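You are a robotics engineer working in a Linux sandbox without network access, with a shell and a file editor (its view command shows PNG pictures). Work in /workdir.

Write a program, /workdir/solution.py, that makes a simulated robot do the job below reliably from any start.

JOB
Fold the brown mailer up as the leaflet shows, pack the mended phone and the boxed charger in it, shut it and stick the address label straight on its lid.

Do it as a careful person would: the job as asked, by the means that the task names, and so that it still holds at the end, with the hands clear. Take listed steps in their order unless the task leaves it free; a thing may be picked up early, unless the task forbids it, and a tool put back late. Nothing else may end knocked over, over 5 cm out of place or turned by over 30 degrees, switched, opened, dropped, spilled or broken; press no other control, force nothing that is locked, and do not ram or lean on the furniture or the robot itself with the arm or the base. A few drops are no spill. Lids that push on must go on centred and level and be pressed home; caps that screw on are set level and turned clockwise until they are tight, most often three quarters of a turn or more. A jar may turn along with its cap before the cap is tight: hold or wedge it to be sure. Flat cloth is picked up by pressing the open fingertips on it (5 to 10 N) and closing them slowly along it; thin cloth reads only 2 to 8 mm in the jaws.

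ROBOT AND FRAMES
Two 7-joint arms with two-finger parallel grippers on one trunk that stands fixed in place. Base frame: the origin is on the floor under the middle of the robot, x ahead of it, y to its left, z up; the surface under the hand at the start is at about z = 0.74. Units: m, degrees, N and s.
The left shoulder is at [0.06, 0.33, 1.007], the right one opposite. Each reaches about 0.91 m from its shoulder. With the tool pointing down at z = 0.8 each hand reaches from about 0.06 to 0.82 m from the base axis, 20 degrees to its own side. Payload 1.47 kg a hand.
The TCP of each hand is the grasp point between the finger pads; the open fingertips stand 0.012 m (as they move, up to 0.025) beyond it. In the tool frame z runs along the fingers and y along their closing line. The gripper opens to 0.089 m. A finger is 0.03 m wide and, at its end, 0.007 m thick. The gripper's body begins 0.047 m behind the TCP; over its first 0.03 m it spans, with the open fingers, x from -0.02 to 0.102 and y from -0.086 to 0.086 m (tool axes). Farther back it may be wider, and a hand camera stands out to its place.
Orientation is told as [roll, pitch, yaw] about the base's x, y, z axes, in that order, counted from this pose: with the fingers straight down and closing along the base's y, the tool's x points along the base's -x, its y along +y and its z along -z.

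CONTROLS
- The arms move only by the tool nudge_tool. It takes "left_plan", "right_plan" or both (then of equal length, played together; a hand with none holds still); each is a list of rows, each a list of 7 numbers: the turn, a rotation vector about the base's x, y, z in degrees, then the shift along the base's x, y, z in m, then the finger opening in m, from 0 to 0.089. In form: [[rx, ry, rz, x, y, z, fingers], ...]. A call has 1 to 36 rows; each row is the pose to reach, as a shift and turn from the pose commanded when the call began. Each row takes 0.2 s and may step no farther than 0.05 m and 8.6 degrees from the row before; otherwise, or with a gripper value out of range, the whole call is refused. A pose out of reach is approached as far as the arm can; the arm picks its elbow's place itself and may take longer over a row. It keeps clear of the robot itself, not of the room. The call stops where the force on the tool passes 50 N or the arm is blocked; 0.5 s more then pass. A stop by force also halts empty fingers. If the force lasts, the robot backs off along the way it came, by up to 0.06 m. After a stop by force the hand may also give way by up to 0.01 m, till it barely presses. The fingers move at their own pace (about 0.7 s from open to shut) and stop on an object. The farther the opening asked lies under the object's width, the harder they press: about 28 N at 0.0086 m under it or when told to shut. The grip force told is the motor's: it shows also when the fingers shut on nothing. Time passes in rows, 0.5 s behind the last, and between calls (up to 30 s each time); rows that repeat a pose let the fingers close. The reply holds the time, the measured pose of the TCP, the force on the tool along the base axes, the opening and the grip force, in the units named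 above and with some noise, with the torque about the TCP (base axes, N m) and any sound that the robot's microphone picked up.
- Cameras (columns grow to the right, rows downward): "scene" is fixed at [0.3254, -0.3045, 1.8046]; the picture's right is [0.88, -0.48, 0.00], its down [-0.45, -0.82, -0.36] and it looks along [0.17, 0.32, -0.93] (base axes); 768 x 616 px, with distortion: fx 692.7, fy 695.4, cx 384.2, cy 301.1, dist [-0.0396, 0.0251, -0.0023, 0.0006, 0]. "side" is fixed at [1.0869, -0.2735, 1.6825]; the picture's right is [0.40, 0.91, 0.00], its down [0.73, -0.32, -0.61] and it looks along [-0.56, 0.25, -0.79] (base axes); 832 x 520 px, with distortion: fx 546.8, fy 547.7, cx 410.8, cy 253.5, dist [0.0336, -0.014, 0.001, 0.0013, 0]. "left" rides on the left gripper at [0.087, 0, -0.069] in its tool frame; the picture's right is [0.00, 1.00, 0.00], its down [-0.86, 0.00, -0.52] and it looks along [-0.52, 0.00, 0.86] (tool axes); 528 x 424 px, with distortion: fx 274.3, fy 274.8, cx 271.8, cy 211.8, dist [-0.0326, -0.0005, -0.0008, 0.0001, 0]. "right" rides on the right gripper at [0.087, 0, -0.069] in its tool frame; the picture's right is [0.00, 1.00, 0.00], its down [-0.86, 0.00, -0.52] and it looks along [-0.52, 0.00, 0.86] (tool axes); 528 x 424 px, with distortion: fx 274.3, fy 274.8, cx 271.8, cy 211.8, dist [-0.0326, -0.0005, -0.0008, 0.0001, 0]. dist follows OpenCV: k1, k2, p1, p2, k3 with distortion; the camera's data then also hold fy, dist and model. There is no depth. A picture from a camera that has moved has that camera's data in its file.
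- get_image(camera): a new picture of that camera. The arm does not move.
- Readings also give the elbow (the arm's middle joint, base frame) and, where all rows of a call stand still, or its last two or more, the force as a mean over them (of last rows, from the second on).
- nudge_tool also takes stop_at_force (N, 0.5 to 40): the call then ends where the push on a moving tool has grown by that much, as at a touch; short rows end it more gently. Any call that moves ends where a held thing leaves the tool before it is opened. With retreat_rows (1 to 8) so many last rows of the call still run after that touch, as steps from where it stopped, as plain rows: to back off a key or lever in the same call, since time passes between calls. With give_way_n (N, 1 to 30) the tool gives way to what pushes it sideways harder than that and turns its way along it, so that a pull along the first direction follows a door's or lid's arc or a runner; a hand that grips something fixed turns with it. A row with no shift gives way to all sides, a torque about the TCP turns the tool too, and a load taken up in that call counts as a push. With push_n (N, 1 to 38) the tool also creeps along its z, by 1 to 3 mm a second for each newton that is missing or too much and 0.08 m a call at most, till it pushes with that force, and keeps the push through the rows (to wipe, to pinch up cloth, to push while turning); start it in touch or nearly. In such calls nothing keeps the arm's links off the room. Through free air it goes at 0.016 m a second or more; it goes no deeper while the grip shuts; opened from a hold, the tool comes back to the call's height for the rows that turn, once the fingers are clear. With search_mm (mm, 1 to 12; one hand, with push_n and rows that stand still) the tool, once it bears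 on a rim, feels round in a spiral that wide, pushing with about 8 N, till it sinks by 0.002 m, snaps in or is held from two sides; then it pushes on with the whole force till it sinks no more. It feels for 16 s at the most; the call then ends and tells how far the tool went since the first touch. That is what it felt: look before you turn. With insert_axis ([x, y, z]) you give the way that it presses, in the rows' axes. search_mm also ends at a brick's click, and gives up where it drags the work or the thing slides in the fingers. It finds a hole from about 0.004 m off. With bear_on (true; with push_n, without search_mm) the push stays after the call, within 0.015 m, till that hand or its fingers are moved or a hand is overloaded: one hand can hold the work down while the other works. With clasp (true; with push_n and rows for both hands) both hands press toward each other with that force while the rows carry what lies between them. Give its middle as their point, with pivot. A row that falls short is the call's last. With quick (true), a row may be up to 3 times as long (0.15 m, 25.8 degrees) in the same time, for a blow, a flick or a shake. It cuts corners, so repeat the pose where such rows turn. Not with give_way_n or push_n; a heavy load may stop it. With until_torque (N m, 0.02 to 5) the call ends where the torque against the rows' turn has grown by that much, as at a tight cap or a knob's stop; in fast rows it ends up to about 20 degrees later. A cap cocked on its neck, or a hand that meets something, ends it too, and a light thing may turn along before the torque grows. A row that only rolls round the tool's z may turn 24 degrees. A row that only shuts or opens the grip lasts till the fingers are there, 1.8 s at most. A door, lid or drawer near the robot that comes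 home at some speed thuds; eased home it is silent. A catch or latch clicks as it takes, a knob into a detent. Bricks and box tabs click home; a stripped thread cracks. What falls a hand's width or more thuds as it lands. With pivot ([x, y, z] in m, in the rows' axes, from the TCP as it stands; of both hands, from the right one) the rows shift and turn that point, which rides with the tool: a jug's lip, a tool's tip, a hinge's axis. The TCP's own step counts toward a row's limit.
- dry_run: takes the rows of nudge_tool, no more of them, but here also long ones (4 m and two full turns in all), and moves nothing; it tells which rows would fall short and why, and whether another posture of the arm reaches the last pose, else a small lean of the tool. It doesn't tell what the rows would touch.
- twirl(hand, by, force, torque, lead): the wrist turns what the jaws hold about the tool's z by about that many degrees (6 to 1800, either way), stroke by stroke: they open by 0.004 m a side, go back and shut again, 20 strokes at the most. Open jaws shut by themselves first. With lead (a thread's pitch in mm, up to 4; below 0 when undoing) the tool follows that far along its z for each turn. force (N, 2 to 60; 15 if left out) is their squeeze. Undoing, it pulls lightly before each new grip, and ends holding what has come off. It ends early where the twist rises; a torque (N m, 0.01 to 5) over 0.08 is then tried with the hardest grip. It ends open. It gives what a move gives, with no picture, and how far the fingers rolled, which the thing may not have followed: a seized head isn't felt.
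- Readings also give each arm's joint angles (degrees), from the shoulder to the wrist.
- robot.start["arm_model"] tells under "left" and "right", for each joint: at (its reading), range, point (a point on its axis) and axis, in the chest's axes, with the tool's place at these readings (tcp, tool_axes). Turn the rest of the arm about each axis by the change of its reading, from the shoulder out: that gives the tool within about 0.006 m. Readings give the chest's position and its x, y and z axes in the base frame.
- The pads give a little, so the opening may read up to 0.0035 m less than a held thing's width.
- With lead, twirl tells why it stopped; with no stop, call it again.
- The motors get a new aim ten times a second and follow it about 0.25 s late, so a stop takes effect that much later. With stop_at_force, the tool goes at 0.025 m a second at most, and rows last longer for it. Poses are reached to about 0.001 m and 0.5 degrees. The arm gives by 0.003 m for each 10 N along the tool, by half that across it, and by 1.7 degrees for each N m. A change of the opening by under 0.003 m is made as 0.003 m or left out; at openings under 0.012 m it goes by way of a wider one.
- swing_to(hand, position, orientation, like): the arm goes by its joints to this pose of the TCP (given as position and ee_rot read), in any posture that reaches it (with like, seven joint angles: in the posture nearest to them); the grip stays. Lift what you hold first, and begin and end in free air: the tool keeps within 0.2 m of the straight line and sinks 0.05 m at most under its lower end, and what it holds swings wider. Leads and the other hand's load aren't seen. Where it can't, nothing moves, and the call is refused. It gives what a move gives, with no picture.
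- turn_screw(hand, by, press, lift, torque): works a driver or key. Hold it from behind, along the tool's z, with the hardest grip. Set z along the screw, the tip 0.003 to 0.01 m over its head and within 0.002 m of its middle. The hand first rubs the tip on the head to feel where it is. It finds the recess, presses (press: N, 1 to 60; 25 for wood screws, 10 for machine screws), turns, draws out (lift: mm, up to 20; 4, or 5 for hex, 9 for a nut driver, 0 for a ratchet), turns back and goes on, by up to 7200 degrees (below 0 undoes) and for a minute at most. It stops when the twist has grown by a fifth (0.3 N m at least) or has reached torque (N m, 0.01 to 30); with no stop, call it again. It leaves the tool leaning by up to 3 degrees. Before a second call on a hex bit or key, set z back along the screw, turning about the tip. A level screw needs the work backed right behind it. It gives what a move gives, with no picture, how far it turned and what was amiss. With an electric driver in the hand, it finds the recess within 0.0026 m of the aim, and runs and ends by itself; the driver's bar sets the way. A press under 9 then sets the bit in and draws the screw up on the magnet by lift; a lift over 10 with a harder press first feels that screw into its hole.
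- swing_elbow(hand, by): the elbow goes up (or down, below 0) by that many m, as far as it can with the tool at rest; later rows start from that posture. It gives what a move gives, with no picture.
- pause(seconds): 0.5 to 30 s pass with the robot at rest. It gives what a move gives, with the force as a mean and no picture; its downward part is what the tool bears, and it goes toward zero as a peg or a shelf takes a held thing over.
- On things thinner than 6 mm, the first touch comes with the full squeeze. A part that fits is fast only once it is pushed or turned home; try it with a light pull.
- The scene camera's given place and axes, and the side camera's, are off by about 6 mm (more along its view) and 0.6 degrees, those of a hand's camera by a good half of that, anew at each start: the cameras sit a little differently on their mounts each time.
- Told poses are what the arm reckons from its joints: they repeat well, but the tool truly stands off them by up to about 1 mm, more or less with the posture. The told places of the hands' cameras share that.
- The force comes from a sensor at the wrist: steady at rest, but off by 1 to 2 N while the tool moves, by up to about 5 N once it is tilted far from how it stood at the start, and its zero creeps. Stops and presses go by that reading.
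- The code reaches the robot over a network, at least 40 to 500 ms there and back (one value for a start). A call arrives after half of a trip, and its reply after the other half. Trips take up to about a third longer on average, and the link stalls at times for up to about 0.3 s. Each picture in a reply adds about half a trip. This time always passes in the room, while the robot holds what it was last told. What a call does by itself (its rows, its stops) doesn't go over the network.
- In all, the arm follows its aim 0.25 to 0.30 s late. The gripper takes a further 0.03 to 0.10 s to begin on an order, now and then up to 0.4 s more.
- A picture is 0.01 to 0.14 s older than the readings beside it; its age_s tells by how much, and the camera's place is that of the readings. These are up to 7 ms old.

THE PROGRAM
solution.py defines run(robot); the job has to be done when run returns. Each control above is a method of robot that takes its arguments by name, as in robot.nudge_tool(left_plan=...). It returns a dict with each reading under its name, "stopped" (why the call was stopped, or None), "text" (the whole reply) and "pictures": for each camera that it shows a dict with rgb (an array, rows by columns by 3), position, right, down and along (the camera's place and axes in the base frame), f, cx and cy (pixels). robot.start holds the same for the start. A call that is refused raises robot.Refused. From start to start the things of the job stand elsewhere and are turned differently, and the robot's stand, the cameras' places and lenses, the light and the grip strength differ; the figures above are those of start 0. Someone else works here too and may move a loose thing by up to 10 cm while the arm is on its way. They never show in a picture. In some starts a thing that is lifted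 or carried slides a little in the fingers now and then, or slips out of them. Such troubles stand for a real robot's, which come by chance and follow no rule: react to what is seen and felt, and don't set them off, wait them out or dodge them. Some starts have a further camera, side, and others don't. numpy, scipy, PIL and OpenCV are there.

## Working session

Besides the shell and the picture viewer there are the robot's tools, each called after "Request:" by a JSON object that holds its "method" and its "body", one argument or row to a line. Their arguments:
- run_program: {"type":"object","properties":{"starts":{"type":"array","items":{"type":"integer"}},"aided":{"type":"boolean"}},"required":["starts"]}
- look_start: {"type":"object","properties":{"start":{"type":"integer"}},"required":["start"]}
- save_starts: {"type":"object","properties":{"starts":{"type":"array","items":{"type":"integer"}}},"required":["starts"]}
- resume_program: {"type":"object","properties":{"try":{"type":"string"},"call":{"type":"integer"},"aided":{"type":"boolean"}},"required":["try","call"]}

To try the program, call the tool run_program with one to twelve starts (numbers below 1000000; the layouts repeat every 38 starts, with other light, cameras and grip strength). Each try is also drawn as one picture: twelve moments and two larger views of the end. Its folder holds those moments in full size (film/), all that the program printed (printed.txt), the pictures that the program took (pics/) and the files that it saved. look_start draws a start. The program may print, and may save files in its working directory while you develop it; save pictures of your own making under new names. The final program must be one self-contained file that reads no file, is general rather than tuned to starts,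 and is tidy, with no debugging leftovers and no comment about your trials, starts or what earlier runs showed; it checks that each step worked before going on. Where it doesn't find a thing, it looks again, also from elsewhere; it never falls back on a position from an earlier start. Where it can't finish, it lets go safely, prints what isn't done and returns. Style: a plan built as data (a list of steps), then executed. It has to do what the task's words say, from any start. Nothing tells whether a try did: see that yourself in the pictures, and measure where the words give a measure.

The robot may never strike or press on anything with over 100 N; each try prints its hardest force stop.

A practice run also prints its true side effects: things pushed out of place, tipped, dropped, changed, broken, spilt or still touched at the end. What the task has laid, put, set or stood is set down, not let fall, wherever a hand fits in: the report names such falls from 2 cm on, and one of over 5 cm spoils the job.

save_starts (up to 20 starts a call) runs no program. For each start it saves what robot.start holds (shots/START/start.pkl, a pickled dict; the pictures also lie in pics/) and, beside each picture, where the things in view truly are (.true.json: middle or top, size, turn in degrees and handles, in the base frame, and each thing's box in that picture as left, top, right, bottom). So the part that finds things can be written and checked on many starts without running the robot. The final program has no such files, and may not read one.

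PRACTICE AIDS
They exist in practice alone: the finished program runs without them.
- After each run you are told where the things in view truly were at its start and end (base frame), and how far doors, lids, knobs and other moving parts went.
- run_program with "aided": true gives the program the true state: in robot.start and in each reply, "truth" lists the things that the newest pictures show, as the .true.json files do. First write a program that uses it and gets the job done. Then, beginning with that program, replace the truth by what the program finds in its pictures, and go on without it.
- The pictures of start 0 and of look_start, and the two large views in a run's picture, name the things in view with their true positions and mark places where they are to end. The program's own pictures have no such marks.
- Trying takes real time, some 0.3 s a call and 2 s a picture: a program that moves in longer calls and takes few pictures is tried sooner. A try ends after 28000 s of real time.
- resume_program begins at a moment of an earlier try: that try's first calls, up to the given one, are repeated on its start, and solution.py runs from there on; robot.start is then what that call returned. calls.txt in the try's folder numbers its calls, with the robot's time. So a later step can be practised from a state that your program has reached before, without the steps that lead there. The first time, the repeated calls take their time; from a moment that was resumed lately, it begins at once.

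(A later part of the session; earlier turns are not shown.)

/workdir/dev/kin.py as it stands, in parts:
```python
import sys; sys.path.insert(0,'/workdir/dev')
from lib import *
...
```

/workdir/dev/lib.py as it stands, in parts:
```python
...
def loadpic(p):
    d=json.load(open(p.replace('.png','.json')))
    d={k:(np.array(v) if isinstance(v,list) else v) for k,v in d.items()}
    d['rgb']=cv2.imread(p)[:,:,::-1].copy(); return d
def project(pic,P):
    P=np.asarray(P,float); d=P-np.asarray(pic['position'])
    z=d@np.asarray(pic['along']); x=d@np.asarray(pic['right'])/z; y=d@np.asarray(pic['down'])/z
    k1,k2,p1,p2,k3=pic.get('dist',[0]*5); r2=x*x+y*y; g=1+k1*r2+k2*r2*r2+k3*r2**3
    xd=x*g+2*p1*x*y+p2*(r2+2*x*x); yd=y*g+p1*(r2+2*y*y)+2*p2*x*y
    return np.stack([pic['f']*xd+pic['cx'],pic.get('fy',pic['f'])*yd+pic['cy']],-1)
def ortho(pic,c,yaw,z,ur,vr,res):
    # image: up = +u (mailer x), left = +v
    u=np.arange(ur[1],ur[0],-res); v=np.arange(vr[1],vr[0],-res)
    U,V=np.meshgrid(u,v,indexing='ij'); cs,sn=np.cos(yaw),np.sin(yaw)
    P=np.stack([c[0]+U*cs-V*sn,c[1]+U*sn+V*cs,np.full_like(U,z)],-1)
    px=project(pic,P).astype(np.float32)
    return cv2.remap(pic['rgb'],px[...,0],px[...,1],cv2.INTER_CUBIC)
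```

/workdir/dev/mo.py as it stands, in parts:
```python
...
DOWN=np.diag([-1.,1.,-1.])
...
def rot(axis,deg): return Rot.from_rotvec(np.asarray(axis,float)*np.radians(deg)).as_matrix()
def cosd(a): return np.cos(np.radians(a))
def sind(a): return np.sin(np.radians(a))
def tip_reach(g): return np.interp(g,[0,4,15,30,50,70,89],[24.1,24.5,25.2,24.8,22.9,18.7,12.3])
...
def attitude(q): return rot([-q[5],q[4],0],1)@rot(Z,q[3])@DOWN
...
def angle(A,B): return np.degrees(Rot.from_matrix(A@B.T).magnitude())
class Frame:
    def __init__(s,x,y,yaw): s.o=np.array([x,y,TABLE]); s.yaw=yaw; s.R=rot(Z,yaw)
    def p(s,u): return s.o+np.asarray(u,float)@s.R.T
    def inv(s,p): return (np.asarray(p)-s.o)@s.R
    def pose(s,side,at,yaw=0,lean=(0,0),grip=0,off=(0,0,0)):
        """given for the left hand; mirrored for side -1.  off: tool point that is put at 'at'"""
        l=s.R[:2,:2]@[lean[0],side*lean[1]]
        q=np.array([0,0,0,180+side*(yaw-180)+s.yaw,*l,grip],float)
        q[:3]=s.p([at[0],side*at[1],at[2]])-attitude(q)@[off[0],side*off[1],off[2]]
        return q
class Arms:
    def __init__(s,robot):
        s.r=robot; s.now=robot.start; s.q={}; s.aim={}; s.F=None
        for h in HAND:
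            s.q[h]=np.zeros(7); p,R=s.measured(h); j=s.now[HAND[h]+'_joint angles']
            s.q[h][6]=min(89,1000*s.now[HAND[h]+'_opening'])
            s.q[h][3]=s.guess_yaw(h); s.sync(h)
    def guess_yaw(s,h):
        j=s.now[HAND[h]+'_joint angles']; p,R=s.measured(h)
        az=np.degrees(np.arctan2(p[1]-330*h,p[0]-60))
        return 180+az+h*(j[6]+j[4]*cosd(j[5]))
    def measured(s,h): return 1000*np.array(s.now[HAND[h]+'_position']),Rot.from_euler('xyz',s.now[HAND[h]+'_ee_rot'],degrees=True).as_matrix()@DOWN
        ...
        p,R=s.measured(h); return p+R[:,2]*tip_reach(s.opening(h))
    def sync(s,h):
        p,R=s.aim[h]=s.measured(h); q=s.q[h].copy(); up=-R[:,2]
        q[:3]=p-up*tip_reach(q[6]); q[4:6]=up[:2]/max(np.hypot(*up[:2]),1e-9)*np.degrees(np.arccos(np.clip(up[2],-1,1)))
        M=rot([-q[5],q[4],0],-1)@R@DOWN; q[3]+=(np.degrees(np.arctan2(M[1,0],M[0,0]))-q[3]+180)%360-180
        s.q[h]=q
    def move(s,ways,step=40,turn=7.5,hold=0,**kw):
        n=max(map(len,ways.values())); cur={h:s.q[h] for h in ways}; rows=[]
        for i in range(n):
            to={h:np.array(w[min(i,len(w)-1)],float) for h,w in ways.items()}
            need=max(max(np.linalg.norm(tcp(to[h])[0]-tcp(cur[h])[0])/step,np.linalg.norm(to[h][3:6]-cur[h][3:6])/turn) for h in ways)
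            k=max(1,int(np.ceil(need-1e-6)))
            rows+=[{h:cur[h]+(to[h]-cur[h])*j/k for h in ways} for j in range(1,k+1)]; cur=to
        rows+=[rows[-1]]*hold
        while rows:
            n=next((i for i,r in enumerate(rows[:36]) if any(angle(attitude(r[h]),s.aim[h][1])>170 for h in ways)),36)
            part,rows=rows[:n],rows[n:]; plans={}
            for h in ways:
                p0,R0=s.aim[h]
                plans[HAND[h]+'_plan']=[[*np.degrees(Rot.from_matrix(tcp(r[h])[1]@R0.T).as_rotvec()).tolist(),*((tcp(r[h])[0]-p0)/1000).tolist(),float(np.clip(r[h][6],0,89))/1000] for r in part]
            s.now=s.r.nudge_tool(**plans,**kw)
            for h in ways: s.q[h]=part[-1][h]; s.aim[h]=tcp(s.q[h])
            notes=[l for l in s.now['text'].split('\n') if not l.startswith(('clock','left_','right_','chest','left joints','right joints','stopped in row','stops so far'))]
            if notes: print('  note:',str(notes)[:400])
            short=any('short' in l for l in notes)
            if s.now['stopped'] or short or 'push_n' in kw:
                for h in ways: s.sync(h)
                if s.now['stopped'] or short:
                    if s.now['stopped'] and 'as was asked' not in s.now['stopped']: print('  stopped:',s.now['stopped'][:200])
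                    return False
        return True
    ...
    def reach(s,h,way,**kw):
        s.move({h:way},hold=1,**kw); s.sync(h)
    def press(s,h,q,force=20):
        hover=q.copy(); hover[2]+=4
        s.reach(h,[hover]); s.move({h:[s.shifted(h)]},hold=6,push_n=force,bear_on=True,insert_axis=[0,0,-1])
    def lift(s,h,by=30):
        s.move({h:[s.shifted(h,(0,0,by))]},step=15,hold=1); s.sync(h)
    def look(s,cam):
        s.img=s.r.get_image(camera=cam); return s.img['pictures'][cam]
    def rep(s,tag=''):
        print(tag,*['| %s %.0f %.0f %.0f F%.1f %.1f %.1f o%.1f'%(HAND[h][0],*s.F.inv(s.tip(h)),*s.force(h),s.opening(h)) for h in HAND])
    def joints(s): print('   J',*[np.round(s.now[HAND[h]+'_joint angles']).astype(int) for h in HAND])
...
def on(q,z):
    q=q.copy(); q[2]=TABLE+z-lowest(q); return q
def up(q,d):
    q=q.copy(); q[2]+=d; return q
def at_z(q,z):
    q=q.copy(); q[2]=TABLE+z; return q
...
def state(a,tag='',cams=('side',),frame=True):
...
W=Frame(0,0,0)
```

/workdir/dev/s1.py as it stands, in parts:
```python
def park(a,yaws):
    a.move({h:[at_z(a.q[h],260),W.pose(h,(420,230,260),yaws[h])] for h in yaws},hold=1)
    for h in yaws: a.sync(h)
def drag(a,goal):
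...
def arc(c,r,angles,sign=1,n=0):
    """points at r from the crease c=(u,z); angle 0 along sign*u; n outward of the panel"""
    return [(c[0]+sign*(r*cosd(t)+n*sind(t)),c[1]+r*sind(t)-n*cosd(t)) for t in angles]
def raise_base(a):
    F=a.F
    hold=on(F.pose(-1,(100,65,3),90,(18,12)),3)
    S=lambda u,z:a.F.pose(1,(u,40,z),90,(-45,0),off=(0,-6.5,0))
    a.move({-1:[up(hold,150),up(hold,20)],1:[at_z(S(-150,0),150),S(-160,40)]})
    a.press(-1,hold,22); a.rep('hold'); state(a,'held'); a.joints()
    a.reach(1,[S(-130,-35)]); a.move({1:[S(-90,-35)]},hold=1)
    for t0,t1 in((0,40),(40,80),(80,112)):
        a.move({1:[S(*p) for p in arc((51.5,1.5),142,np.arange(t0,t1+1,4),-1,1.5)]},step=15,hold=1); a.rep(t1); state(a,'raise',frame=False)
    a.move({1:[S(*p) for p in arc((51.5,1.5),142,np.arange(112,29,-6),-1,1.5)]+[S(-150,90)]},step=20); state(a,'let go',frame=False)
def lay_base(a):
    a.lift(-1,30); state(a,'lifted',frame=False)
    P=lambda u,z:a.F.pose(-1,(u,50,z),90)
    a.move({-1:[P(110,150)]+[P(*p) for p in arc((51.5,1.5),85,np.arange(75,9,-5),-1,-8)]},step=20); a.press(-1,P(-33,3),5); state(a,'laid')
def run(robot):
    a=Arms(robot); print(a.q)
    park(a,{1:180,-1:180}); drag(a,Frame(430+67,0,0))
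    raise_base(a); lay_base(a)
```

View /workdir/runs/019_start5/film.png

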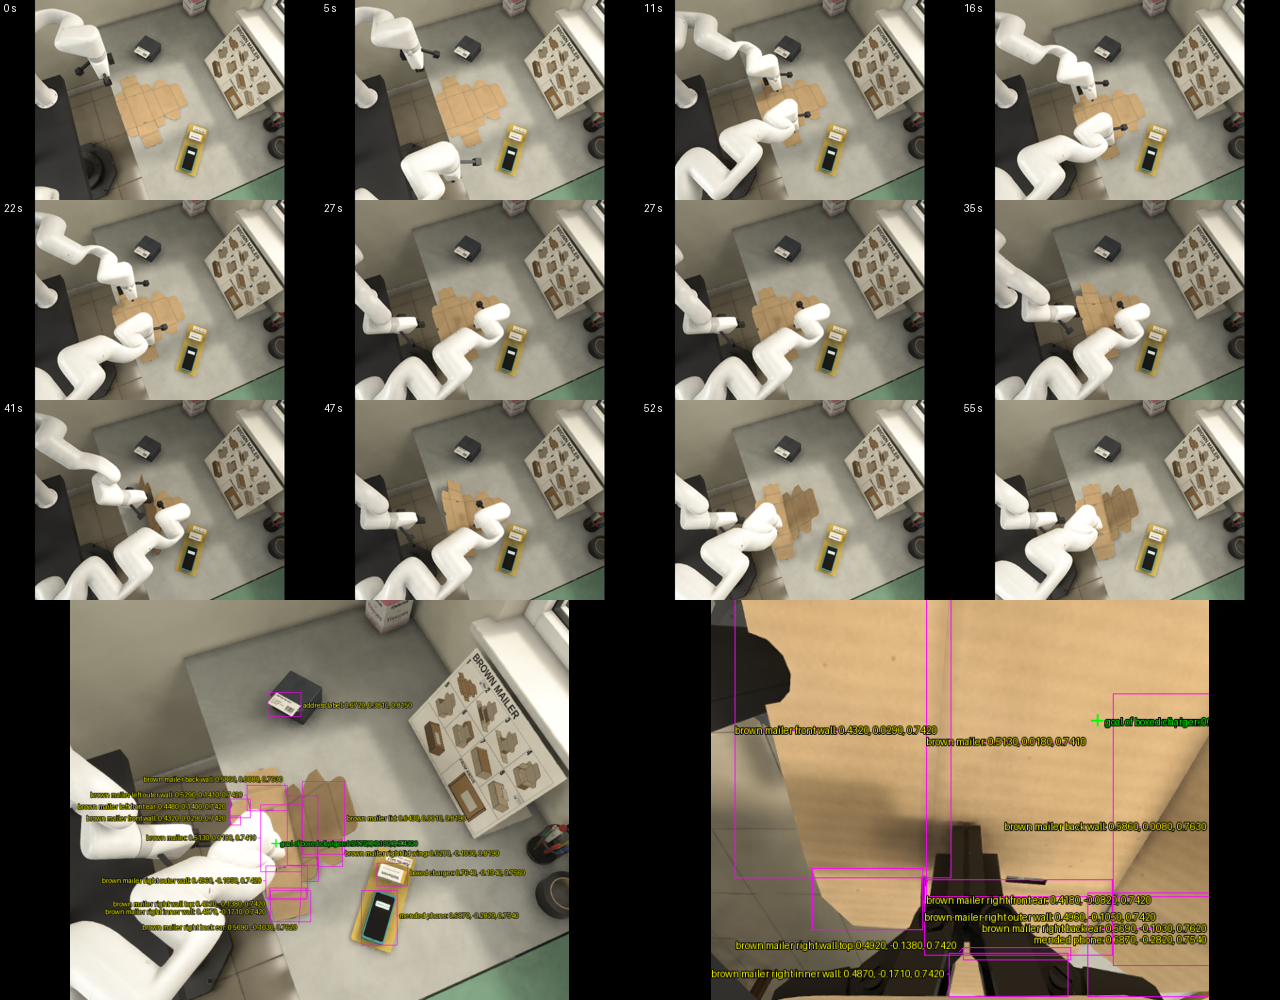

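```bash
cd /workdir; python3 - <<'E'
s=open('dev/mo.py').read()
old=s[s.index("    def sync(s,h):"):s.index("    def move(s,ways")]
new='''    def sync(s,h):
        p,R=s.aim[h]=s.measured(h); s.q[h]=pose_like(s.q[h],p+R[:,2]*tip_reach(s.q[h][6]),R)
'''
s=s.replace(old,new)
s=s.replace("class Frame:",'''def pose_like(q,tip,R):
    q=q.copy(); q[:3]=tip; u=-R[:,2]
    q[4:6]=u[:2]/max(np.hypot(*u[:2]),1e-9)*np.degrees(np.arccos(np.clip(u[2],-1,1)))
    M=rot([-q[5],q[4],0],-1)@R@DOWN; q[3]+=(np.degrees(np.arctan2(M[1,0],M[0,0]))-q[3]+180)%360-180
    return q
def turned(q,about,axis,deg):
    M=rot(axis,deg); return pose_like(q,about+M@(q[:3]-about),M@attitude(q))
class Frame:''')
s=s.replace("            s.q[h][3]=s.guess_yaw(h); s.sync(h)","            s.q[h][6]*=s.q[h][6]>4; s.q[h][3]=s.guess_yaw(h); s.sync(h)")
open('dev/mo.py','w').write(s)
s=open('dev/s1.py').read()
s=s[:s.index('def run(')]
s=s.replace("(100,65,3),90,(18,12)","(95,30,3),90,(15,5)").replace("(u,40,z),90,(-45,0)","(u,-30,z),90,(-45,0)").replace("(80,112)","(80,104)").replace("np.arange(112,29","np.arange(104,29").replace("(u,50,z),90)","(u,30,z),90)")
s=s.replace("a.rep(t1); state(a,'raise',frame=False)","a.rep(t1)")
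s+='''
def bend_back(a):
    F=a.F
    hold=on(F.pose(1,(-28,10,3),90,(-50,0)),3)
    a.lift(-1,40); 
    a.move({-1:[at_z(a.q[-1],230),F.pose(-1,(60,112,230),180),F.pose(-1,(200,112,200),270)],1:[a.q[1],a.q[1],up(hold,40)]})
    a.press(1,hold,22); a.rep('hold'); F=state(a,'held'); a.joints()
    def P(b): return F.pose(-1,(65.5+161*cosd(b),112,161*sind(b)-22) if b<90 else (59.5+139*cosd(b),112,139*sind(b)+1.5),270)
    a.reach(-1,[F.pose(-1,(200,112,85),270)])
    a.move({-1:[P(b) for b in np.arange(45,139,4)]},step=15,hold=1); a.rep('130'); state(a,'bent',frame=False)
    for i in range(2): a.move({-1:[P(b) for b in (130,115,100,90,100,115,130,137)]},step=20,hold=1)
    a.move({-1:[P(b) for b in np.arange(130,59,-10)]+[up(P(60),130)]}); state(a,'free')
def fold_front(a):
    F=a.F
    a.lift(1,25)
    hold=on(F.pose(-1,(15,65,3),0,(0,20)),3)
    S=lambda u,z:a.F.pose(1,(u,55,z),90,(-45,0),off=(0,-6.5,0))
    a.move({1:[S(-160,60)],-1:[at_z(a.q[-1],260),F.pose(-1,(0,100,260),120),at_z(F.pose(-1,(-20,65,3),0,(0,20)),150),up(hold,20)]})
    a.press(-1,hold,22); a.rep('hold'); F=state(a,'held'); a.joints()
    a.reach(1,[S(-130,-35)]); a.move({1:[S(-90,-35),S(-90,10),S(-100,14)]},step=12)
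    A=lambda angles:[S(*p) for p in arc((-51.5,1.5),50,angles,-1,2)]
    a.move({1:A(np.arange(25,140,6))},step=12,hold=1); a.rep('130'); state(a,'bent',frame=False)
    for i in range(2): a.move({1:A([125,110,95,110,125,138])},step=20,hold=1)
    a.move({1:A([125,110,95,80])+[S(-110,70),S(-120,130)]}); state(a,'free')
def fold_ears(a,h):
    F=a.F
    hold=on(F.pose(-h,(-12,40,3),0,(0,10)),3)
    E=lambda k,du,v,z=28:a.F.pose(h,(k*(57-du),v,z),0,(0,55))
    a.move({h:[at_z(a.q[h],170),F.pose(h,(-60,170,170),0,(0,20))],-h:[at_z(a.q[-h],150),up(hold,120),up(hold,20)]})
    a.press(-h,hold,20); a.rep('hold'); F=state(a,'held')
    path=[(-30,122),(0,120),(15,108),(30,98),(36,90),(36,79),(36,95),(36,79),(36,100),(36,135)]
    a.reach(h,[E(-1,-35,135,90),E(-1,-35,122)]); a.joints()
    a.move({h:[E(-1,*p) for p in path[:6]]},step=10,hold=1); a.rep('ear'); state(a,'front ear',frame=False)
    a.move({h:[E(-1,*p) for p in path[6:]]+[E(1,0,160,40),E(1,-35,160),E(1,-35,122)]},step=20)
    a.move({h:[E(1,*p) for p in path[:6]]},step=10,hold=1); a.rep('ear'); state(a,'back ear',frame=False)
    a.move({h:[E(1,*p) for p in path[6:]]+[E(1,60,150,60)]},step=20); state(a,'ears')
    a.lift(-h,30)
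def run(robot):
    a=Arms(robot)
    park(a,{1:180,-1:180}); drag(a,Frame(430+67,0,0))
    raise_base(a); lay_base(a); bend_back(a); fold_front(a); a.lift(-1,30); fold_ears(a,1); fold_ears(a,-1)
'''
open('dev/s1.py','w').write(s)
E
cat dev/mo.py dev/s1.py > solution.py
```

```text
(no output)
```

Request:
{"method": "run_program", "body": {
  "starts": [5],
  "aided": true
}}

```text
start 5: the program ran to its end; ended at 159 s after 84 calls; force stops 1, the hardest at 50 N; side effects: none; picture: runs/020_start5/film.png
truly, at the start (base frame, m): brown mailer middle [0.543, 0.072, 0.741], turned -89.0 degrees; mended phone middle [0.687, -0.282, 0.754], turned 139.0 degrees; brown mailer inside top [0.547, 0.072, 0.743], turned -89.0 degrees; boxed charger middle [0.764, -0.194, 0.756], turned 139.0 degrees; address label middle [0.672, 0.381, 0.815], turned -55.0 degrees; brown mailer left front ear middle [0.461, 0.183, 0.741], turned to -0.0 degrees (shut 90.0, open 0.0); brown mailer front wall middle [0.461, 0.071, 0.741], turned to 0.0 degrees (shut 90.0, open 0.0); brown mailer left outer wall middle [0.541, 0.196, 0.741], turned to -0.0 degrees (shut 90.0, open 0.0); brown mailer left wall top middle [0.541, 0.229, 0.741], turned to -0.0 degrees (shut 90.0, open 0.0); brown mailer left inner wall middle [0.54, 0.262, 0.741], turned to -0.0 degrees (shut 90.0, open 0.0); brown mailer left back ear middle [0.622, 0.185, 0.741], turned to 0.0 degrees (shut 90.0, open 0.0); brown mailer right front ear middle [0.463, -0.042, 0.741], turned to -0.0 degrees (shut 90.0, open 0.0); brown mailer back wall middle [0.625, 0.073, 0.741], turned to -0.0 degrees (shut 90.0, open 0.0); brown mailer right outer wall middle [0.544, -0.052, 0.741],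 turned to -0.0 degrees (shut 90.0, open 0.0); brown mailer right wall top middle [0.544, -0.086, 0.741], turned to -0.0 degrees (shut 90.0, open 0.0); brown mailer left lid wing middle [0.704, 0.178, 0.741], turned to 0.0 degrees (shut 90.0, open 0.0)
truly, at the end (base frame, m): brown mailer middle [0.551, -0.007, 0.741], turned -111.0 degrees; mended phone middle [0.687, -0.282, 0.754], turned 139.0 degrees; brown mailer inside top [0.555, -0.009, 0.743], turned -111.0 degrees; boxed charger middle [0.764, -0.194, 0.756], turned 139.0 degrees; address label middle [0.672, 0.381, 0.815], turned -55.0 degrees; brown mailer right wall top middle [0.495, -0.155, 0.742], turned to 0.4 degrees (shut 90.0, open 0.0); brown mailer right inner wall middle [0.484, -0.186, 0.742], turned to -0.0 degrees (shut 90.0, open 0.0); brown mailer front wall middle [0.477, 0.021, 0.754], turned to 24.6 degrees (shut 90.0, open 0.0); brown mailer right outer wall middle [0.507, -0.123, 0.742], turned to 0.0 degrees (shut 90.0, open 0.0); brown mailer left outer wall middle [0.595, 0.109, 0.742], turned to 0.1 degrees (shut 90.0, open 0.0); brown mailer left front ear middle [0.518, 0.126, 0.753], turned to -1.4 degrees (shut 90.0, open 0.0); brown mailer back wall middle [0.623, -0.034, 0.759], turned to 35.9 degrees (shut 90.0, open 0.0); brown mailer right front ear middle [0.438, -0.085, 0.753], turned to -1.3 degrees (shut 90.0, open 0.0); brown mailer right back ear middle [0.575, -0.127, 0.773], turned to 51.6 degrees (shut 90.0, open 0.0); brown mailer left back ear middle [0.661, 0.071, 0.758], turned to -0.6 degrees (shut 90.0, open 0.0); brown mailer left wall top middle [0.607, 0.14, 0.742], turned to 0.1 degrees (shut 90.0, open 0.0)
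truly, parts that move: brown mailer left front ear turns from 90 (shut) to 0 (open) degrees: -0 at the start, -1.4 to -0 on the way, -1.4 at the end; brown mailer front wall turns from 90 (shut) to 0 (open) degrees: 0 at the start, 0 to 48.9 on the way, 24.6 at the end; brown mailer left outer wall turns from 90 (shut) to 0 (open) degrees: -0 at the start, -0 to 0.3 on the way, 0.1 at the end; brown mailer left wall top turns from 90 (shut) to 0 (open) degrees: -0 at the start, -0 to 0.3 on the way, 0.1 at the end; brown mailer left inner wall turns from 90 (shut) to 0 (open) degrees: -0 at the start, -0.2 to -0 on the way, -0.2 at the end; brown mailer left back ear turns from 90 (shut) to 0 (open) degrees: 0 at the start, -0.6 to 0.2 on the way, -0.6 at the end; brown mailer right front ear turns from 90 (shut) to 0 (open) degrees: -0 at the start, -1.3 to 0.1 on the way, -1.3 at the end; brown mailer back wall turns from 90 (shut) to 0 (open) degrees: -0 at the start, -0 to 96.9 on the way, 35.9 at the end
| r 97 -28 4 F-5.6 -2.8 22.0 o0.0
104 | l 77 -30 136 F-7.8 2.6 3.1 o0.0 | r 96 -29 4 F-0.9 -0.6 19.9 o0.0
## let go [0.519, 0.004, 0.779] -90.0 47 F=3 B=46
## lifted [0.517, 0.003, 0.778] -90.0 45 F=3 B=45
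## laid [0.501, 0.004, 0.741] -90.0 0 F=3 B=42
hold | l -26 9 8 F-5.8 6.0 22.4 o0.0 | r 199 -112 200 F0.0 -0.1 0.2 o0.0
## held [0.502, 0.003, 0.741] -90.0 0 F=3 B=42
   J [  32   25   17  133 -111   44   58] [ 22  49  -8  45   6  86 107]
130 | l -26 10 8 F-4.8 5.0 21.9 o0.0 | r -42 -112 97 F0.0 -0.2 0.3 o0.0
## bent [0.502, 0.002, 0.741] -90.0 0 F=3 B=42
## free [0.503, 0.002, 0.741] -90.0 0 F=3 B=42
hold | l -164 55 55 F0.2 0.1 0.1 o0.0 | r 18 -64 3 F-6.6 -4.7 22.4 o0.0
## held [0.503, 0.004, 0.741] -90.0 0 F=3 B=41
   J [ 35  -3  25 156 -90  37  52] [   4   28   22  123   22   24 -176]
  stopped: stopped in row 10 (right hand): the force on the tool passed its limit at 50 N (the readings are from after the stop); the commanded pose is now the measured one
130 | l -74 55 43 F-1.4 2.3 -0.5 o0.0 | r 22 -66 6 F1.6 -1.5 3.6 o0.0
## bent [0.516, 0.004, 0.745] -95.0 2 F=49 B=41
## free [0.546, -0.009, 0.741] -113.0 0 F=26 B=40
hold | l -61 169 170 F0.2 -0.1 0.3 o0.0 | r -11 -39 3 F-6.2 -4.4 20.0 o0.0
## held [0.548, -0.008, 0.741] -113.0 0 F=26 B=40
   J [ 117  -96  -99  107  -44   68 -173] [   8   29   22  120  -10   25 -120]
ear | l -21 79 28 F0.3 -0.1 0.2 o0.0 | r -12 -40 3 F-5.3 -3.8 19.4 o0.0
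## front ear [0.548, -0.008, 0.741] -113.0 0 F=25 B=40
  note: ['left hand out of reach, approached as far as the arm can: row 12 (row 12: joint 2, 7 at its end (1 is at the shoulder); short by 0.014 m and 0.0 degrees)']
  note: ['left hand out of reach, approached as far as the arm can: row 4 (row 4: joint 2, 7 at its end (1 is at the shoulder); short by 0.011 m and 1.0 degrees)']
ear | l 75 138 31 F0.3 -0.2 0.0 o0.0 | r -11 -40 3 F-4.2 -3.3 19.1 o0.0
## back ear [0.548, -0.008, 0.741] -113.0 0 F=25 B=40
## ears [0.548, -0.008, 0.741] -113.0 0 F=25 B=40
hold | l -10 40 3 F-2.7 5.2 20.1 o0.0 | r -61 -170 170 F0.2 -0.2 -0.2 o0.0
## held [0.548, -0.009, 0.741] -113.0 0 F=25 B=40
   J [ 150  -84  -95   98  -78   77 -137] [ 118  -64 -114  163   -1  -27 -176]
ear | l -11 41 3 F-2.3 4.7 19.9 o0.0 | r -21 -79 28 F0.1 -0.4 0.1 o0.0
## front ear [0.548, -0.009, 0.741] -113.0 0 F=25 B=40
ear | l -9 43 3 F-0.7 6.8 19.5 o0.0 | r 21 -80 28 F-0.5 -1.1 -0.3 o0.0
## back ear [0.552, -0.007, 0.741] -111.0 0 F=25 B=40 rbe=104
## ears [0.552, -0.007, 0.741] -111.0 0 F=25 B=36 rbe=52
```

```bash
cd /workdir; ls runs/020_start5/pics | head -40 | tr '\n' ' '; cat > dev/mont.py <<'E'
import sys,cv2,glob,numpy as np
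sys.path.insert(0,'/workdir/dev')
from lib import *
# usage: mont.py run idx... ; crops around the box
run=glob.glob('/workdir/runs/%s_*'%sys.argv[1])[0]; fs=sorted(glob.glob(run+'/pics/*.png')); ims=[]
for i in sys.argv[2:]:
    f=fs[int(i)]; p=loadpic(f); im=p['rgb'][:,:,::-1]
    if 'side' in f or 'scene' in f:
        c=project(p,[0.5,0,0.8]).astype(int); x,y=max(0,c[0]-150),max(0,c[1]-120); im=im[y:y+240,x:x+300]
    im=cv2.resize(im,(600,480),interpolation=cv2.INTER_CUBIC); cv2.putText(im,f.split('/')[-1],(5,20),0,0.6,(0,255,255),2); ims.append(im)
n=3 if len(ims)>4 or len(ims)==3 else 2
ims+=[ims[0]*0]*(-len(ims)%n)
cv2.imwrite('/workdir/dev/m.png',np.vstack([np.hstack(ims[i:i+n]) for i in range(0,len(ims),n)]))
E
python3 dev/mont.py 020 11 12 14 15
```

```text
000_left.json 000_left.png 000_right.json 000_right.png 000_scene.json 000_scene.png 000_side.json 000_side.png 004_side.json 004_side.png 010_side.json 010_side.png 017_side.json 017_side.png 022_side.json 022_side.png 031_side.json 031_side.png 034_side.json 034_side.png 039_side.json 039_side.png 046_side.json 046_side.png 051_side.json 051_side.png 056_side.json 056_side.png 064_side.json 064_side.png 069_side.json 069_side.png 074_side.json 074_side.png 080_side.json 080_side.png 084_side.json 084_side.png 087_side.json 087_side.png 
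```

View /workdir/dev/m.png

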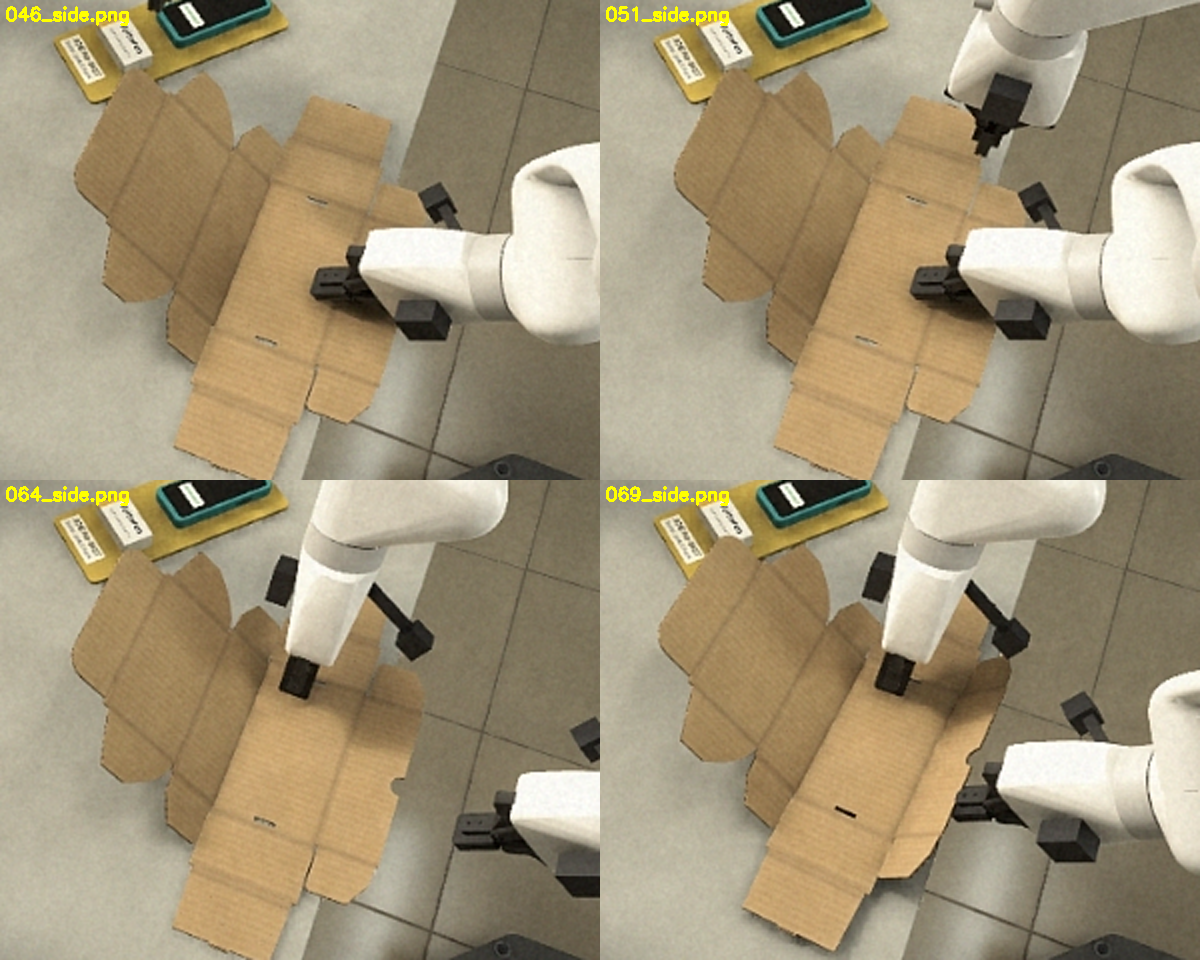

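```bash
cd /workdir; cat > dev/e10.py <<'E'
def run(robot):
    a=Arms(robot); F=state(a,'s')
    a.move({-1:[W.pose(-1,(420,450,280),0)]})
    for i,(u,v) in enumerate(((0,60),(130,60),(0,-60),(130,-60))):
        q=F.pose(1,(u-150,v,170),180,(30,0),grip=89)
        a.reach(1,[q]); robot.pause(seconds=0.5); a.look('left'); a.joints()
E
cat dev/mo.py dev/e10.py > solution.py; ls runs/*/pics/*left.png | wc -l;  ls runs/00[3-6]*/pics/*left.png runs/00[3-6]*/pics/*right.png
```

```text
22
runs/003_start6/pics/000_left.png
runs/003_start6/pics/000_right.png
runs/004_start5/pics/000_left.png
runs/004_start5/pics/000_right.png
runs/004_start5/pics/026_right.png
runs/005_start5/pics/000_left.png
runs/005_start5/pics/000_right.png
runs/005_start5/pics/008_left.png
runs/005_start5/pics/011_left.png
runs/005_start5/pics/014_left.png
runs/005_start5/pics/016_left.png
runs/005_start5/pics/019_left.png
runs/006_start5/pics/000_left.png
runs/006_start5/pics/000_right.png
```

```bash
cd /workdir; cat > dev/e10.py <<'E'
def run(robot):
    a=Arms(robot); F=state(a,'s')
    a.move({-1:[W.pose(-1,(420,450,280),0)]})
    for (u,v,yaw) in((-20,100,0),(110,70,0),(110,-60,0),(-20,-100,0),(0,60,90),(60,0,180),(170,0,180),(60,0,270)):
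        q=F.pose(1,(u,v,110),yaw,(0,0),grip=89)
        a.reach(1,[q]); robot.pause(seconds=0.5); a.look('left'); a.joints()
E
cat dev/mo.py dev/e10.py > solution.py
```

```text
(no output)
```

Request:
{"method": "run_program", "body": {
  "starts": [5],
  "aided": true
}}

```text
start 5: the program ran to its end; ended at 40 s after 28 calls; force stops 0; side effects: none; picture: runs/021_start5/film.png
truly, at the start (base frame, m): brown mailer middle [0.543, 0.072, 0.741], turned -89.0 degrees; mended phone middle [0.687, -0.282, 0.754], turned 139.0 degrees; brown mailer inside top [0.547, 0.072, 0.743], turned -89.0 degrees; boxed charger middle [0.764, -0.194, 0.756], turned 139.0 degrees; address label middle [0.672, 0.381, 0.815], turned -55.0 degrees; brown mailer left front ear middle [0.461, 0.183, 0.741], turned to -0.0 degrees (shut 90.0, open 0.0); brown mailer front wall middle [0.461, 0.071, 0.741], turned to 0.0 degrees (shut 90.0, open 0.0); brown mailer left outer wall middle [0.541, 0.196, 0.741], turned to -0.0 degrees (shut 90.0, open 0.0); brown mailer left wall top middle [0.541, 0.229, 0.741], turned to -0.0 degrees (shut 90.0, open 0.0); brown mailer left inner wall middle [0.54, 0.262, 0.741], turned to -0.0 degrees (shut 90.0, open 0.0); brown mailer left back ear middle [0.622, 0.185, 0.741], turned to 0.0 degrees (shut 90.0, open 0.0); brown mailer right front ear middle [0.463, -0.042, 0.741], turned to -0.0 degrees (shut 90.0, open 0.0); brown mailer back wall middle [0.625, 0.073, 0.741], turned to -0.0 degrees (shut 90.0, open 0.0); brown mailer right outer wall middle [0.544, -0.052, 0.741], turned to -0.0 degrees (shut 90.0, open 0.0); brown mailer right wall top middle [0.544, -0.086, 0.741], turned to -0.0 degrees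 (shut 90.0, open 0.0); brown mailer left lid wing middle [0.704, 0.178, 0.741], turned to 0.0 degrees (shut 90.0, open 0.0)
truly, at the end (base frame, m): brown mailer middle [0.543, 0.072, 0.741], turned -89.0 degrees; mended phone middle [0.687, -0.282, 0.754], turned 139.0 degrees; brown mailer inside top [0.547, 0.072, 0.743], turned -89.0 degrees; boxed charger middle [0.764, -0.194, 0.756], turned 139.0 degrees; address label middle [0.672, 0.381, 0.815], turned -55.0 degrees; brown mailer back wall middle [0.625, 0.073, 0.741], turned to -0.0 degrees (shut 90.0, open 0.0); brown mailer lid middle [0.705, 0.073, 0.741], turned to -0.0 degrees (shut 90.0, open 0.0); brown mailer right back ear middle [0.624, -0.04, 0.741], turned to 0.0 degrees (shut 90.0, open 0.0); brown mailer left back ear middle [0.622, 0.185, 0.741], turned to 0.0 degrees (shut 90.0, open 0.0); brown mailer right outer wall middle [0.544, -0.052, 0.741], turned to -0.0 degrees (shut 90.0, open 0.0); brown mailer left outer wall middle [0.541, 0.196, 0.741], turned to -0.0 degrees (shut 90.0, open 0.0); brown mailer front wall middle [0.461, 0.071, 0.741], turned to 0.0 degrees (shut 90.0, open 0.0); brown mailer right lid wing middle [0.706, -0.031, 0.741], turned to 0.0 degrees (shut 90.0, open 0.0); brown mailer left lid wing middle [0.704, 0.178, 0.741], turned to 0.0 degrees (shut 90.0, open 0.0); brown mailer right wall top middle [0.544, -0.086, 0.741], turned to -0.0 degrees (shut 90.0, open 0.0); brown mailer left wall top middle [0.541, 0.229, 0.741], turned to -0.0 degrees (shut 90.0, open 0.0)
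truly, parts that move: brown mailer left front ear turns from 90 (shut) to 0 (open) degrees: -0 at the start, -0 to -0 on the way, -0 at the end; brown mailer front wall turns from 90 (shut) to 0 (open) degrees: 0 at the start, 0 to 0 on the way, 0 at the end; brown mailer left outer wall turns from 90 (shut) to 0 (open) degrees: -0 at the start, -0 to -0 on the way, -0 at the end; brown mailer left wall top turns from 90 (shut) to 0 (open) degrees: -0 at the start, -0 to -0 on the way, -0 at the end; brown mailer left inner wall turns from 90 (shut) to 0 (open) degrees: -0 at the start, -0 to -0 on the way, -0 at the end; brown mailer left back ear turns from 90 (shut) to 0 (open) degrees: 0 at the start, 0 to 0 on the way, 0 at the end; brown mailer right front ear turns from 90 (shut) to 0 (open) degrees: -0 at the start, -0 to -0 on the way, -0 at the end; brown mailer back wall turns from 90 (shut) to 0 (open) degrees: -0 at the start, -0 to -0 on the way, -0 at the end
## s [0.543, 0.072, 0.741] -89.0 0 
   J [  35   12  -17  122    4   47 -164] [  45  -34  -49  123  -25   82 -175]
   J [  29   36  -16   85   10   60 -168] [  45  -34  -49  123  -25   82 -175]
   J [  36   48  -14   65   11   68 -156] [  45  -34  -49  123  -25   82 -175]
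   J [  48   28  -12   97    7   55 -146] [  45  -34  -49  123  -25   82 -175]
   J [ 53  20 -33 114  13  50 -77] [  45  -34  -49  123  -25   82 -175]
   J [ 59  39 -44  91  30  62   8] [  45  -34  -49  123  -25   82 -175]
   J [ 36  62 -36  46  32  79  11] [  45  -34  -49  123  -25   82 -175]
   J [ 68  47 -58  90  42  67  91] [  45  -34  -49  123  -25   82 -175]
```

```bash
cd /workdir; python3 - <<'E'
import sys; sys.path.insert(0,'dev')
from lib import *
fs=sorted(glob.glob('runs/021_start5/pics/*left.png'))[1:]
ims=[]
for i,ur,vr in((0,(-0.13,0.13),(0.04,0.24)),(1,(0.03,0.29),(-0.02,0.18))):
    p=loadpic(fs[i]); res=0.00025
    im=ortho(p,[0.543,0.0715],np.radians(0.7),0.743,ur,vr,res)[:,:,::-1].copy()
    for u in np.arange(np.ceil(ur[0]*100)*10,ur[1]*1000,10):
        r=int((ur[1]-u/1000)/res); cv2.line(im,(0,r),(im.shape[1],r),(255,255,0) if u%50==0 else (170,170,120),1) if u%50==0 else cv2.line(im,(0,r),(25,r),(255,255,0),1); cv2.putText(im,'%d'%u,(26,r+4),0,0.4,(255,0,0),1)
    for v in np.arange(np.ceil(vr[0]*100)*10,vr[1]*1000,10):
        c=int((vr[1]-v/1000)/res); cv2.line(im,(c,0),(c,im.shape[0] if v%50==0 else 25),(255,255,0),1); cv2.putText(im,'%d'%v,(c-12,38),0,0.4,(255,0,0),1)
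    ims.append(im[:1040,:800])
cv2.imwrite('dev/m.png',np.hstack(ims))
E
```

```text
(no output)
```

View /workdir/dev/m.png

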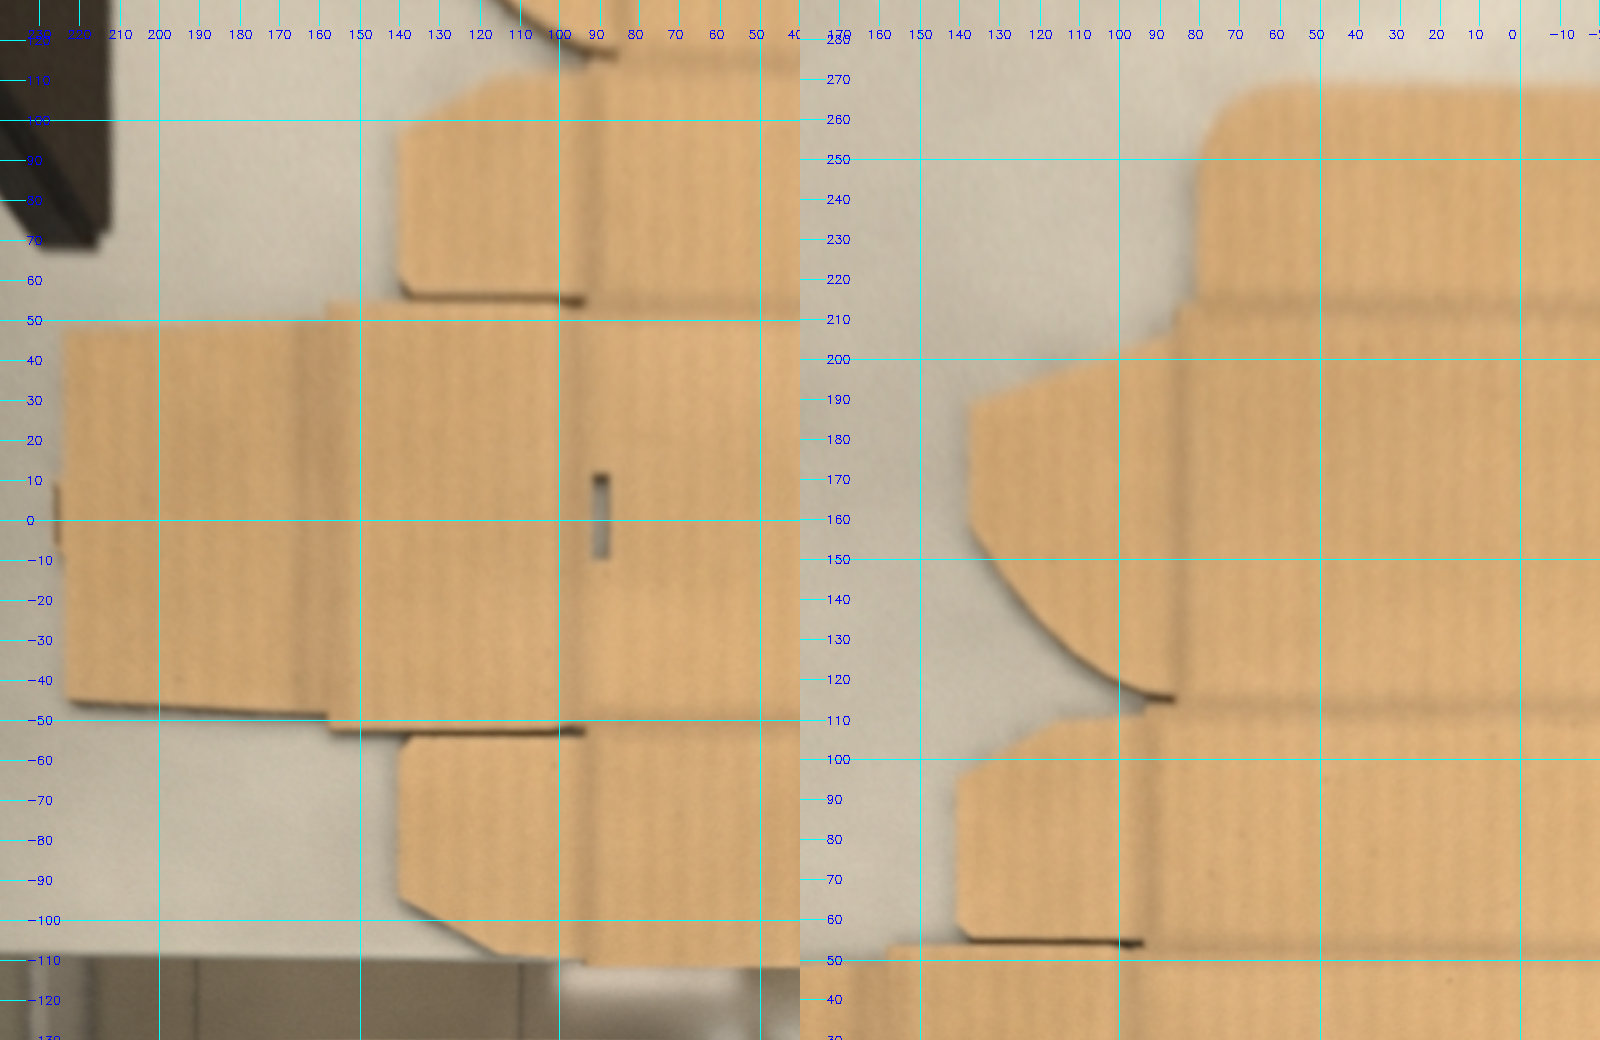

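```bash
cd /workdir
python3 - <<'E'
s=open('dev/s1.py').read()
s=s[:s.index('def raise_base')]
s+='''
def raise_base(a):
    F=a.F
    hold=on(F.pose(-1,(95,30,3),90,(15,5)),3)
    S=lambda u,z,yaw=-90:a.F.pose(1,(u,-30,z),yaw,(-45,0),off=(0,6.5,0))
    a.move({-1:[up(hold,150),up(hold,150),up(hold,20)],1:[F.pose(1,(-60,60,150),60),S(-130,100,0),S(-160,40)]})
    a.press(-1,hold,22); a.rep('hold'); state(a,'held'); a.joints()
    a.reach(1,[S(-130,-35)]); a.move({1:[S(-90,-35)]},hold=1)
    a.move({1:[S(*p) for p in arc((51.5,1.5),142,np.arange(0,101,4),-1,1.5)]},step=15,hold=1); a.rep('raised'); a.joints()
    a.move({1:[S(*p) for p in arc((51.5,1.5),142,np.arange(100,29,-6),-1,1.5)]+[S(-150,90)]},step=20)
def lay_base(a):
    a.lift(-1,30)
    P=lambda u,z:a.F.pose(-1,(u,30,z),90)
    a.move({-1:[P(110,150)]+[P(*p) for p in arc((51.5,1.5),85,np.arange(75,4,-5),-1,-8)]},step=20,hold=1); a.lift(-1,40); state(a,'laid')
def bend_back(a):
    F=a.F
    hold=on(F.pose(1,(-28,-20,3),-90,(-50,0)),3)
    a.move({-1:[at_z(a.q[-1],230),F.pose(-1,(60,104,230),180),F.pose(-1,(190,104,200),270)],1:[a.q[1],a.q[1],up(hold,40)]})
    a.press(1,hold,22); a.rep('hold'); F=state(a,'held'); a.joints()
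    def P(b): return F.pose(-1,(65.5+151*cosd(b),104,151*sind(b)-np.interp(b,(50,90),(32,17))) if b<90 else (59.5+134*cosd(b),104,134*sind(b)+1.5),270)
    a.reach(-1,[F.pose(-1,(195,104,65),270)])
    a.move({-1:[P(b) for b in np.arange(41,139,4)]},step=15,hold=1); a.rep('130'); state(a,'bent',frame=False)
    for i in range(2): a.move({-1:[P(b) for b in (130,115,100,90,100,115,130,137)]},step=20,hold=1)
    a.move({-1:[P(b) for b in np.arange(130,59,-10)]+[up(P(60),150)]}); state(a,'free')
def fold_front(a):
    F=a.F
    a.lift(1,25)
    hold=on(F.pose(-1,(15,50,3),10),3)
    S=lambda u,z:a.F.pose(1,(u,45,z),-90,(-45,0),off=(0,6.5,0))
    a.move({1:[S(-160,60)],-1:[at_z(a.q[-1],260),F.pose(-1,(0,100,260),120),F.pose(-1,(-10,50,200),10),up(hold,20)]})
    a.press(-1,hold,22); a.rep('hold'); F=state(a,'held'); a.joints()
    a.reach(1,[S(-130,-35)]); a.move({1:[S(-90,-35),S(-90,10),S(-100,14)]},step=12)
    A=lambda angles:[S(*p) for p in arc((-51.5,1.5),50,angles,-1,2)]
    a.move({1:A(np.arange(25,140,6))},step=12,hold=1); a.rep('130'); state(a,'bent',frame=False)
    for i in range(2): a.move({1:A([125,110,95,110,125,138])},step=20,hold=1)
    a.move({1:A([125,110,95,80])+[S(-110,70),S(-120,130)]}); state(a,'free')
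    a.move({1:[F.pose(1,(-120,80,170),0,(-45,0)),F.pose(1,(-80,150,170),90),F.pose(1,(-80,170,170),180)]})
    a.lift(-1,30)
def fold_ears(a,h):
    F=a.F
    hold=on(F.pose(-h,(-12,30,3),10),3)
    E=lambda k,du,v,z=28:a.F.pose(h,(k*(57-du),v,z),195,(0,55))
    a.move({h:[at_z(a.q[h],170),F.pose(h,(-80,170,170),180)],-h:[at_z(a.q[-h],170),F.pose(-h,(-70,150,170),a.q[-h][3]*-h+180*(1+h)),F.pose(-h,(-50,100,170),10),up(hold,120),up(hold,20)]})
    a.press(-h,hold,20); a.rep('hold'); F=state(a,'held')
    path=[(-30,122),(0,120),(15,108),(30,98),(36,90),(36,79),(36,95),(36,79),(36,100),(36,135)]
    a.reach(h,[E(-1,-35,150,110),E(-1,-35,122)]); a.joints()
    a.move({h:[E(-1,*p) for p in path[:6]]},step=10,hold=1); a.rep('ear'); state(a,'front ear',frame=False)
    a.move({h:[E(-1,*p) for p in path[6:]]+[E(1,0,165,30),E(1,-35,165),E(1,-35,122)]},step=20)
    a.move({h:[E(1,*p) for p in path[:6]]},step=10,hold=1); a.rep('ear'); state(a,'back ear',frame=False)
    a.move({h:[E(1,*p) for p in path[6:]]+[E(1,60,170,60)]},step=20); state(a,'ears')
    a.lift(-h,30)
def run(robot):
    a=Arms(robot)
    park(a,{1:180,-1:180}); drag(a,Frame(430+67,0,0))
    raise_base(a); lay_base(a); bend_back(a); fold_front(a); fold_ears(a,1); fold_ears(a,-1)
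'''
open('dev/s1.py','w').write(s)
E
cat dev/mo.py dev/s1.py > solution.py
```

```text
(no output)
```

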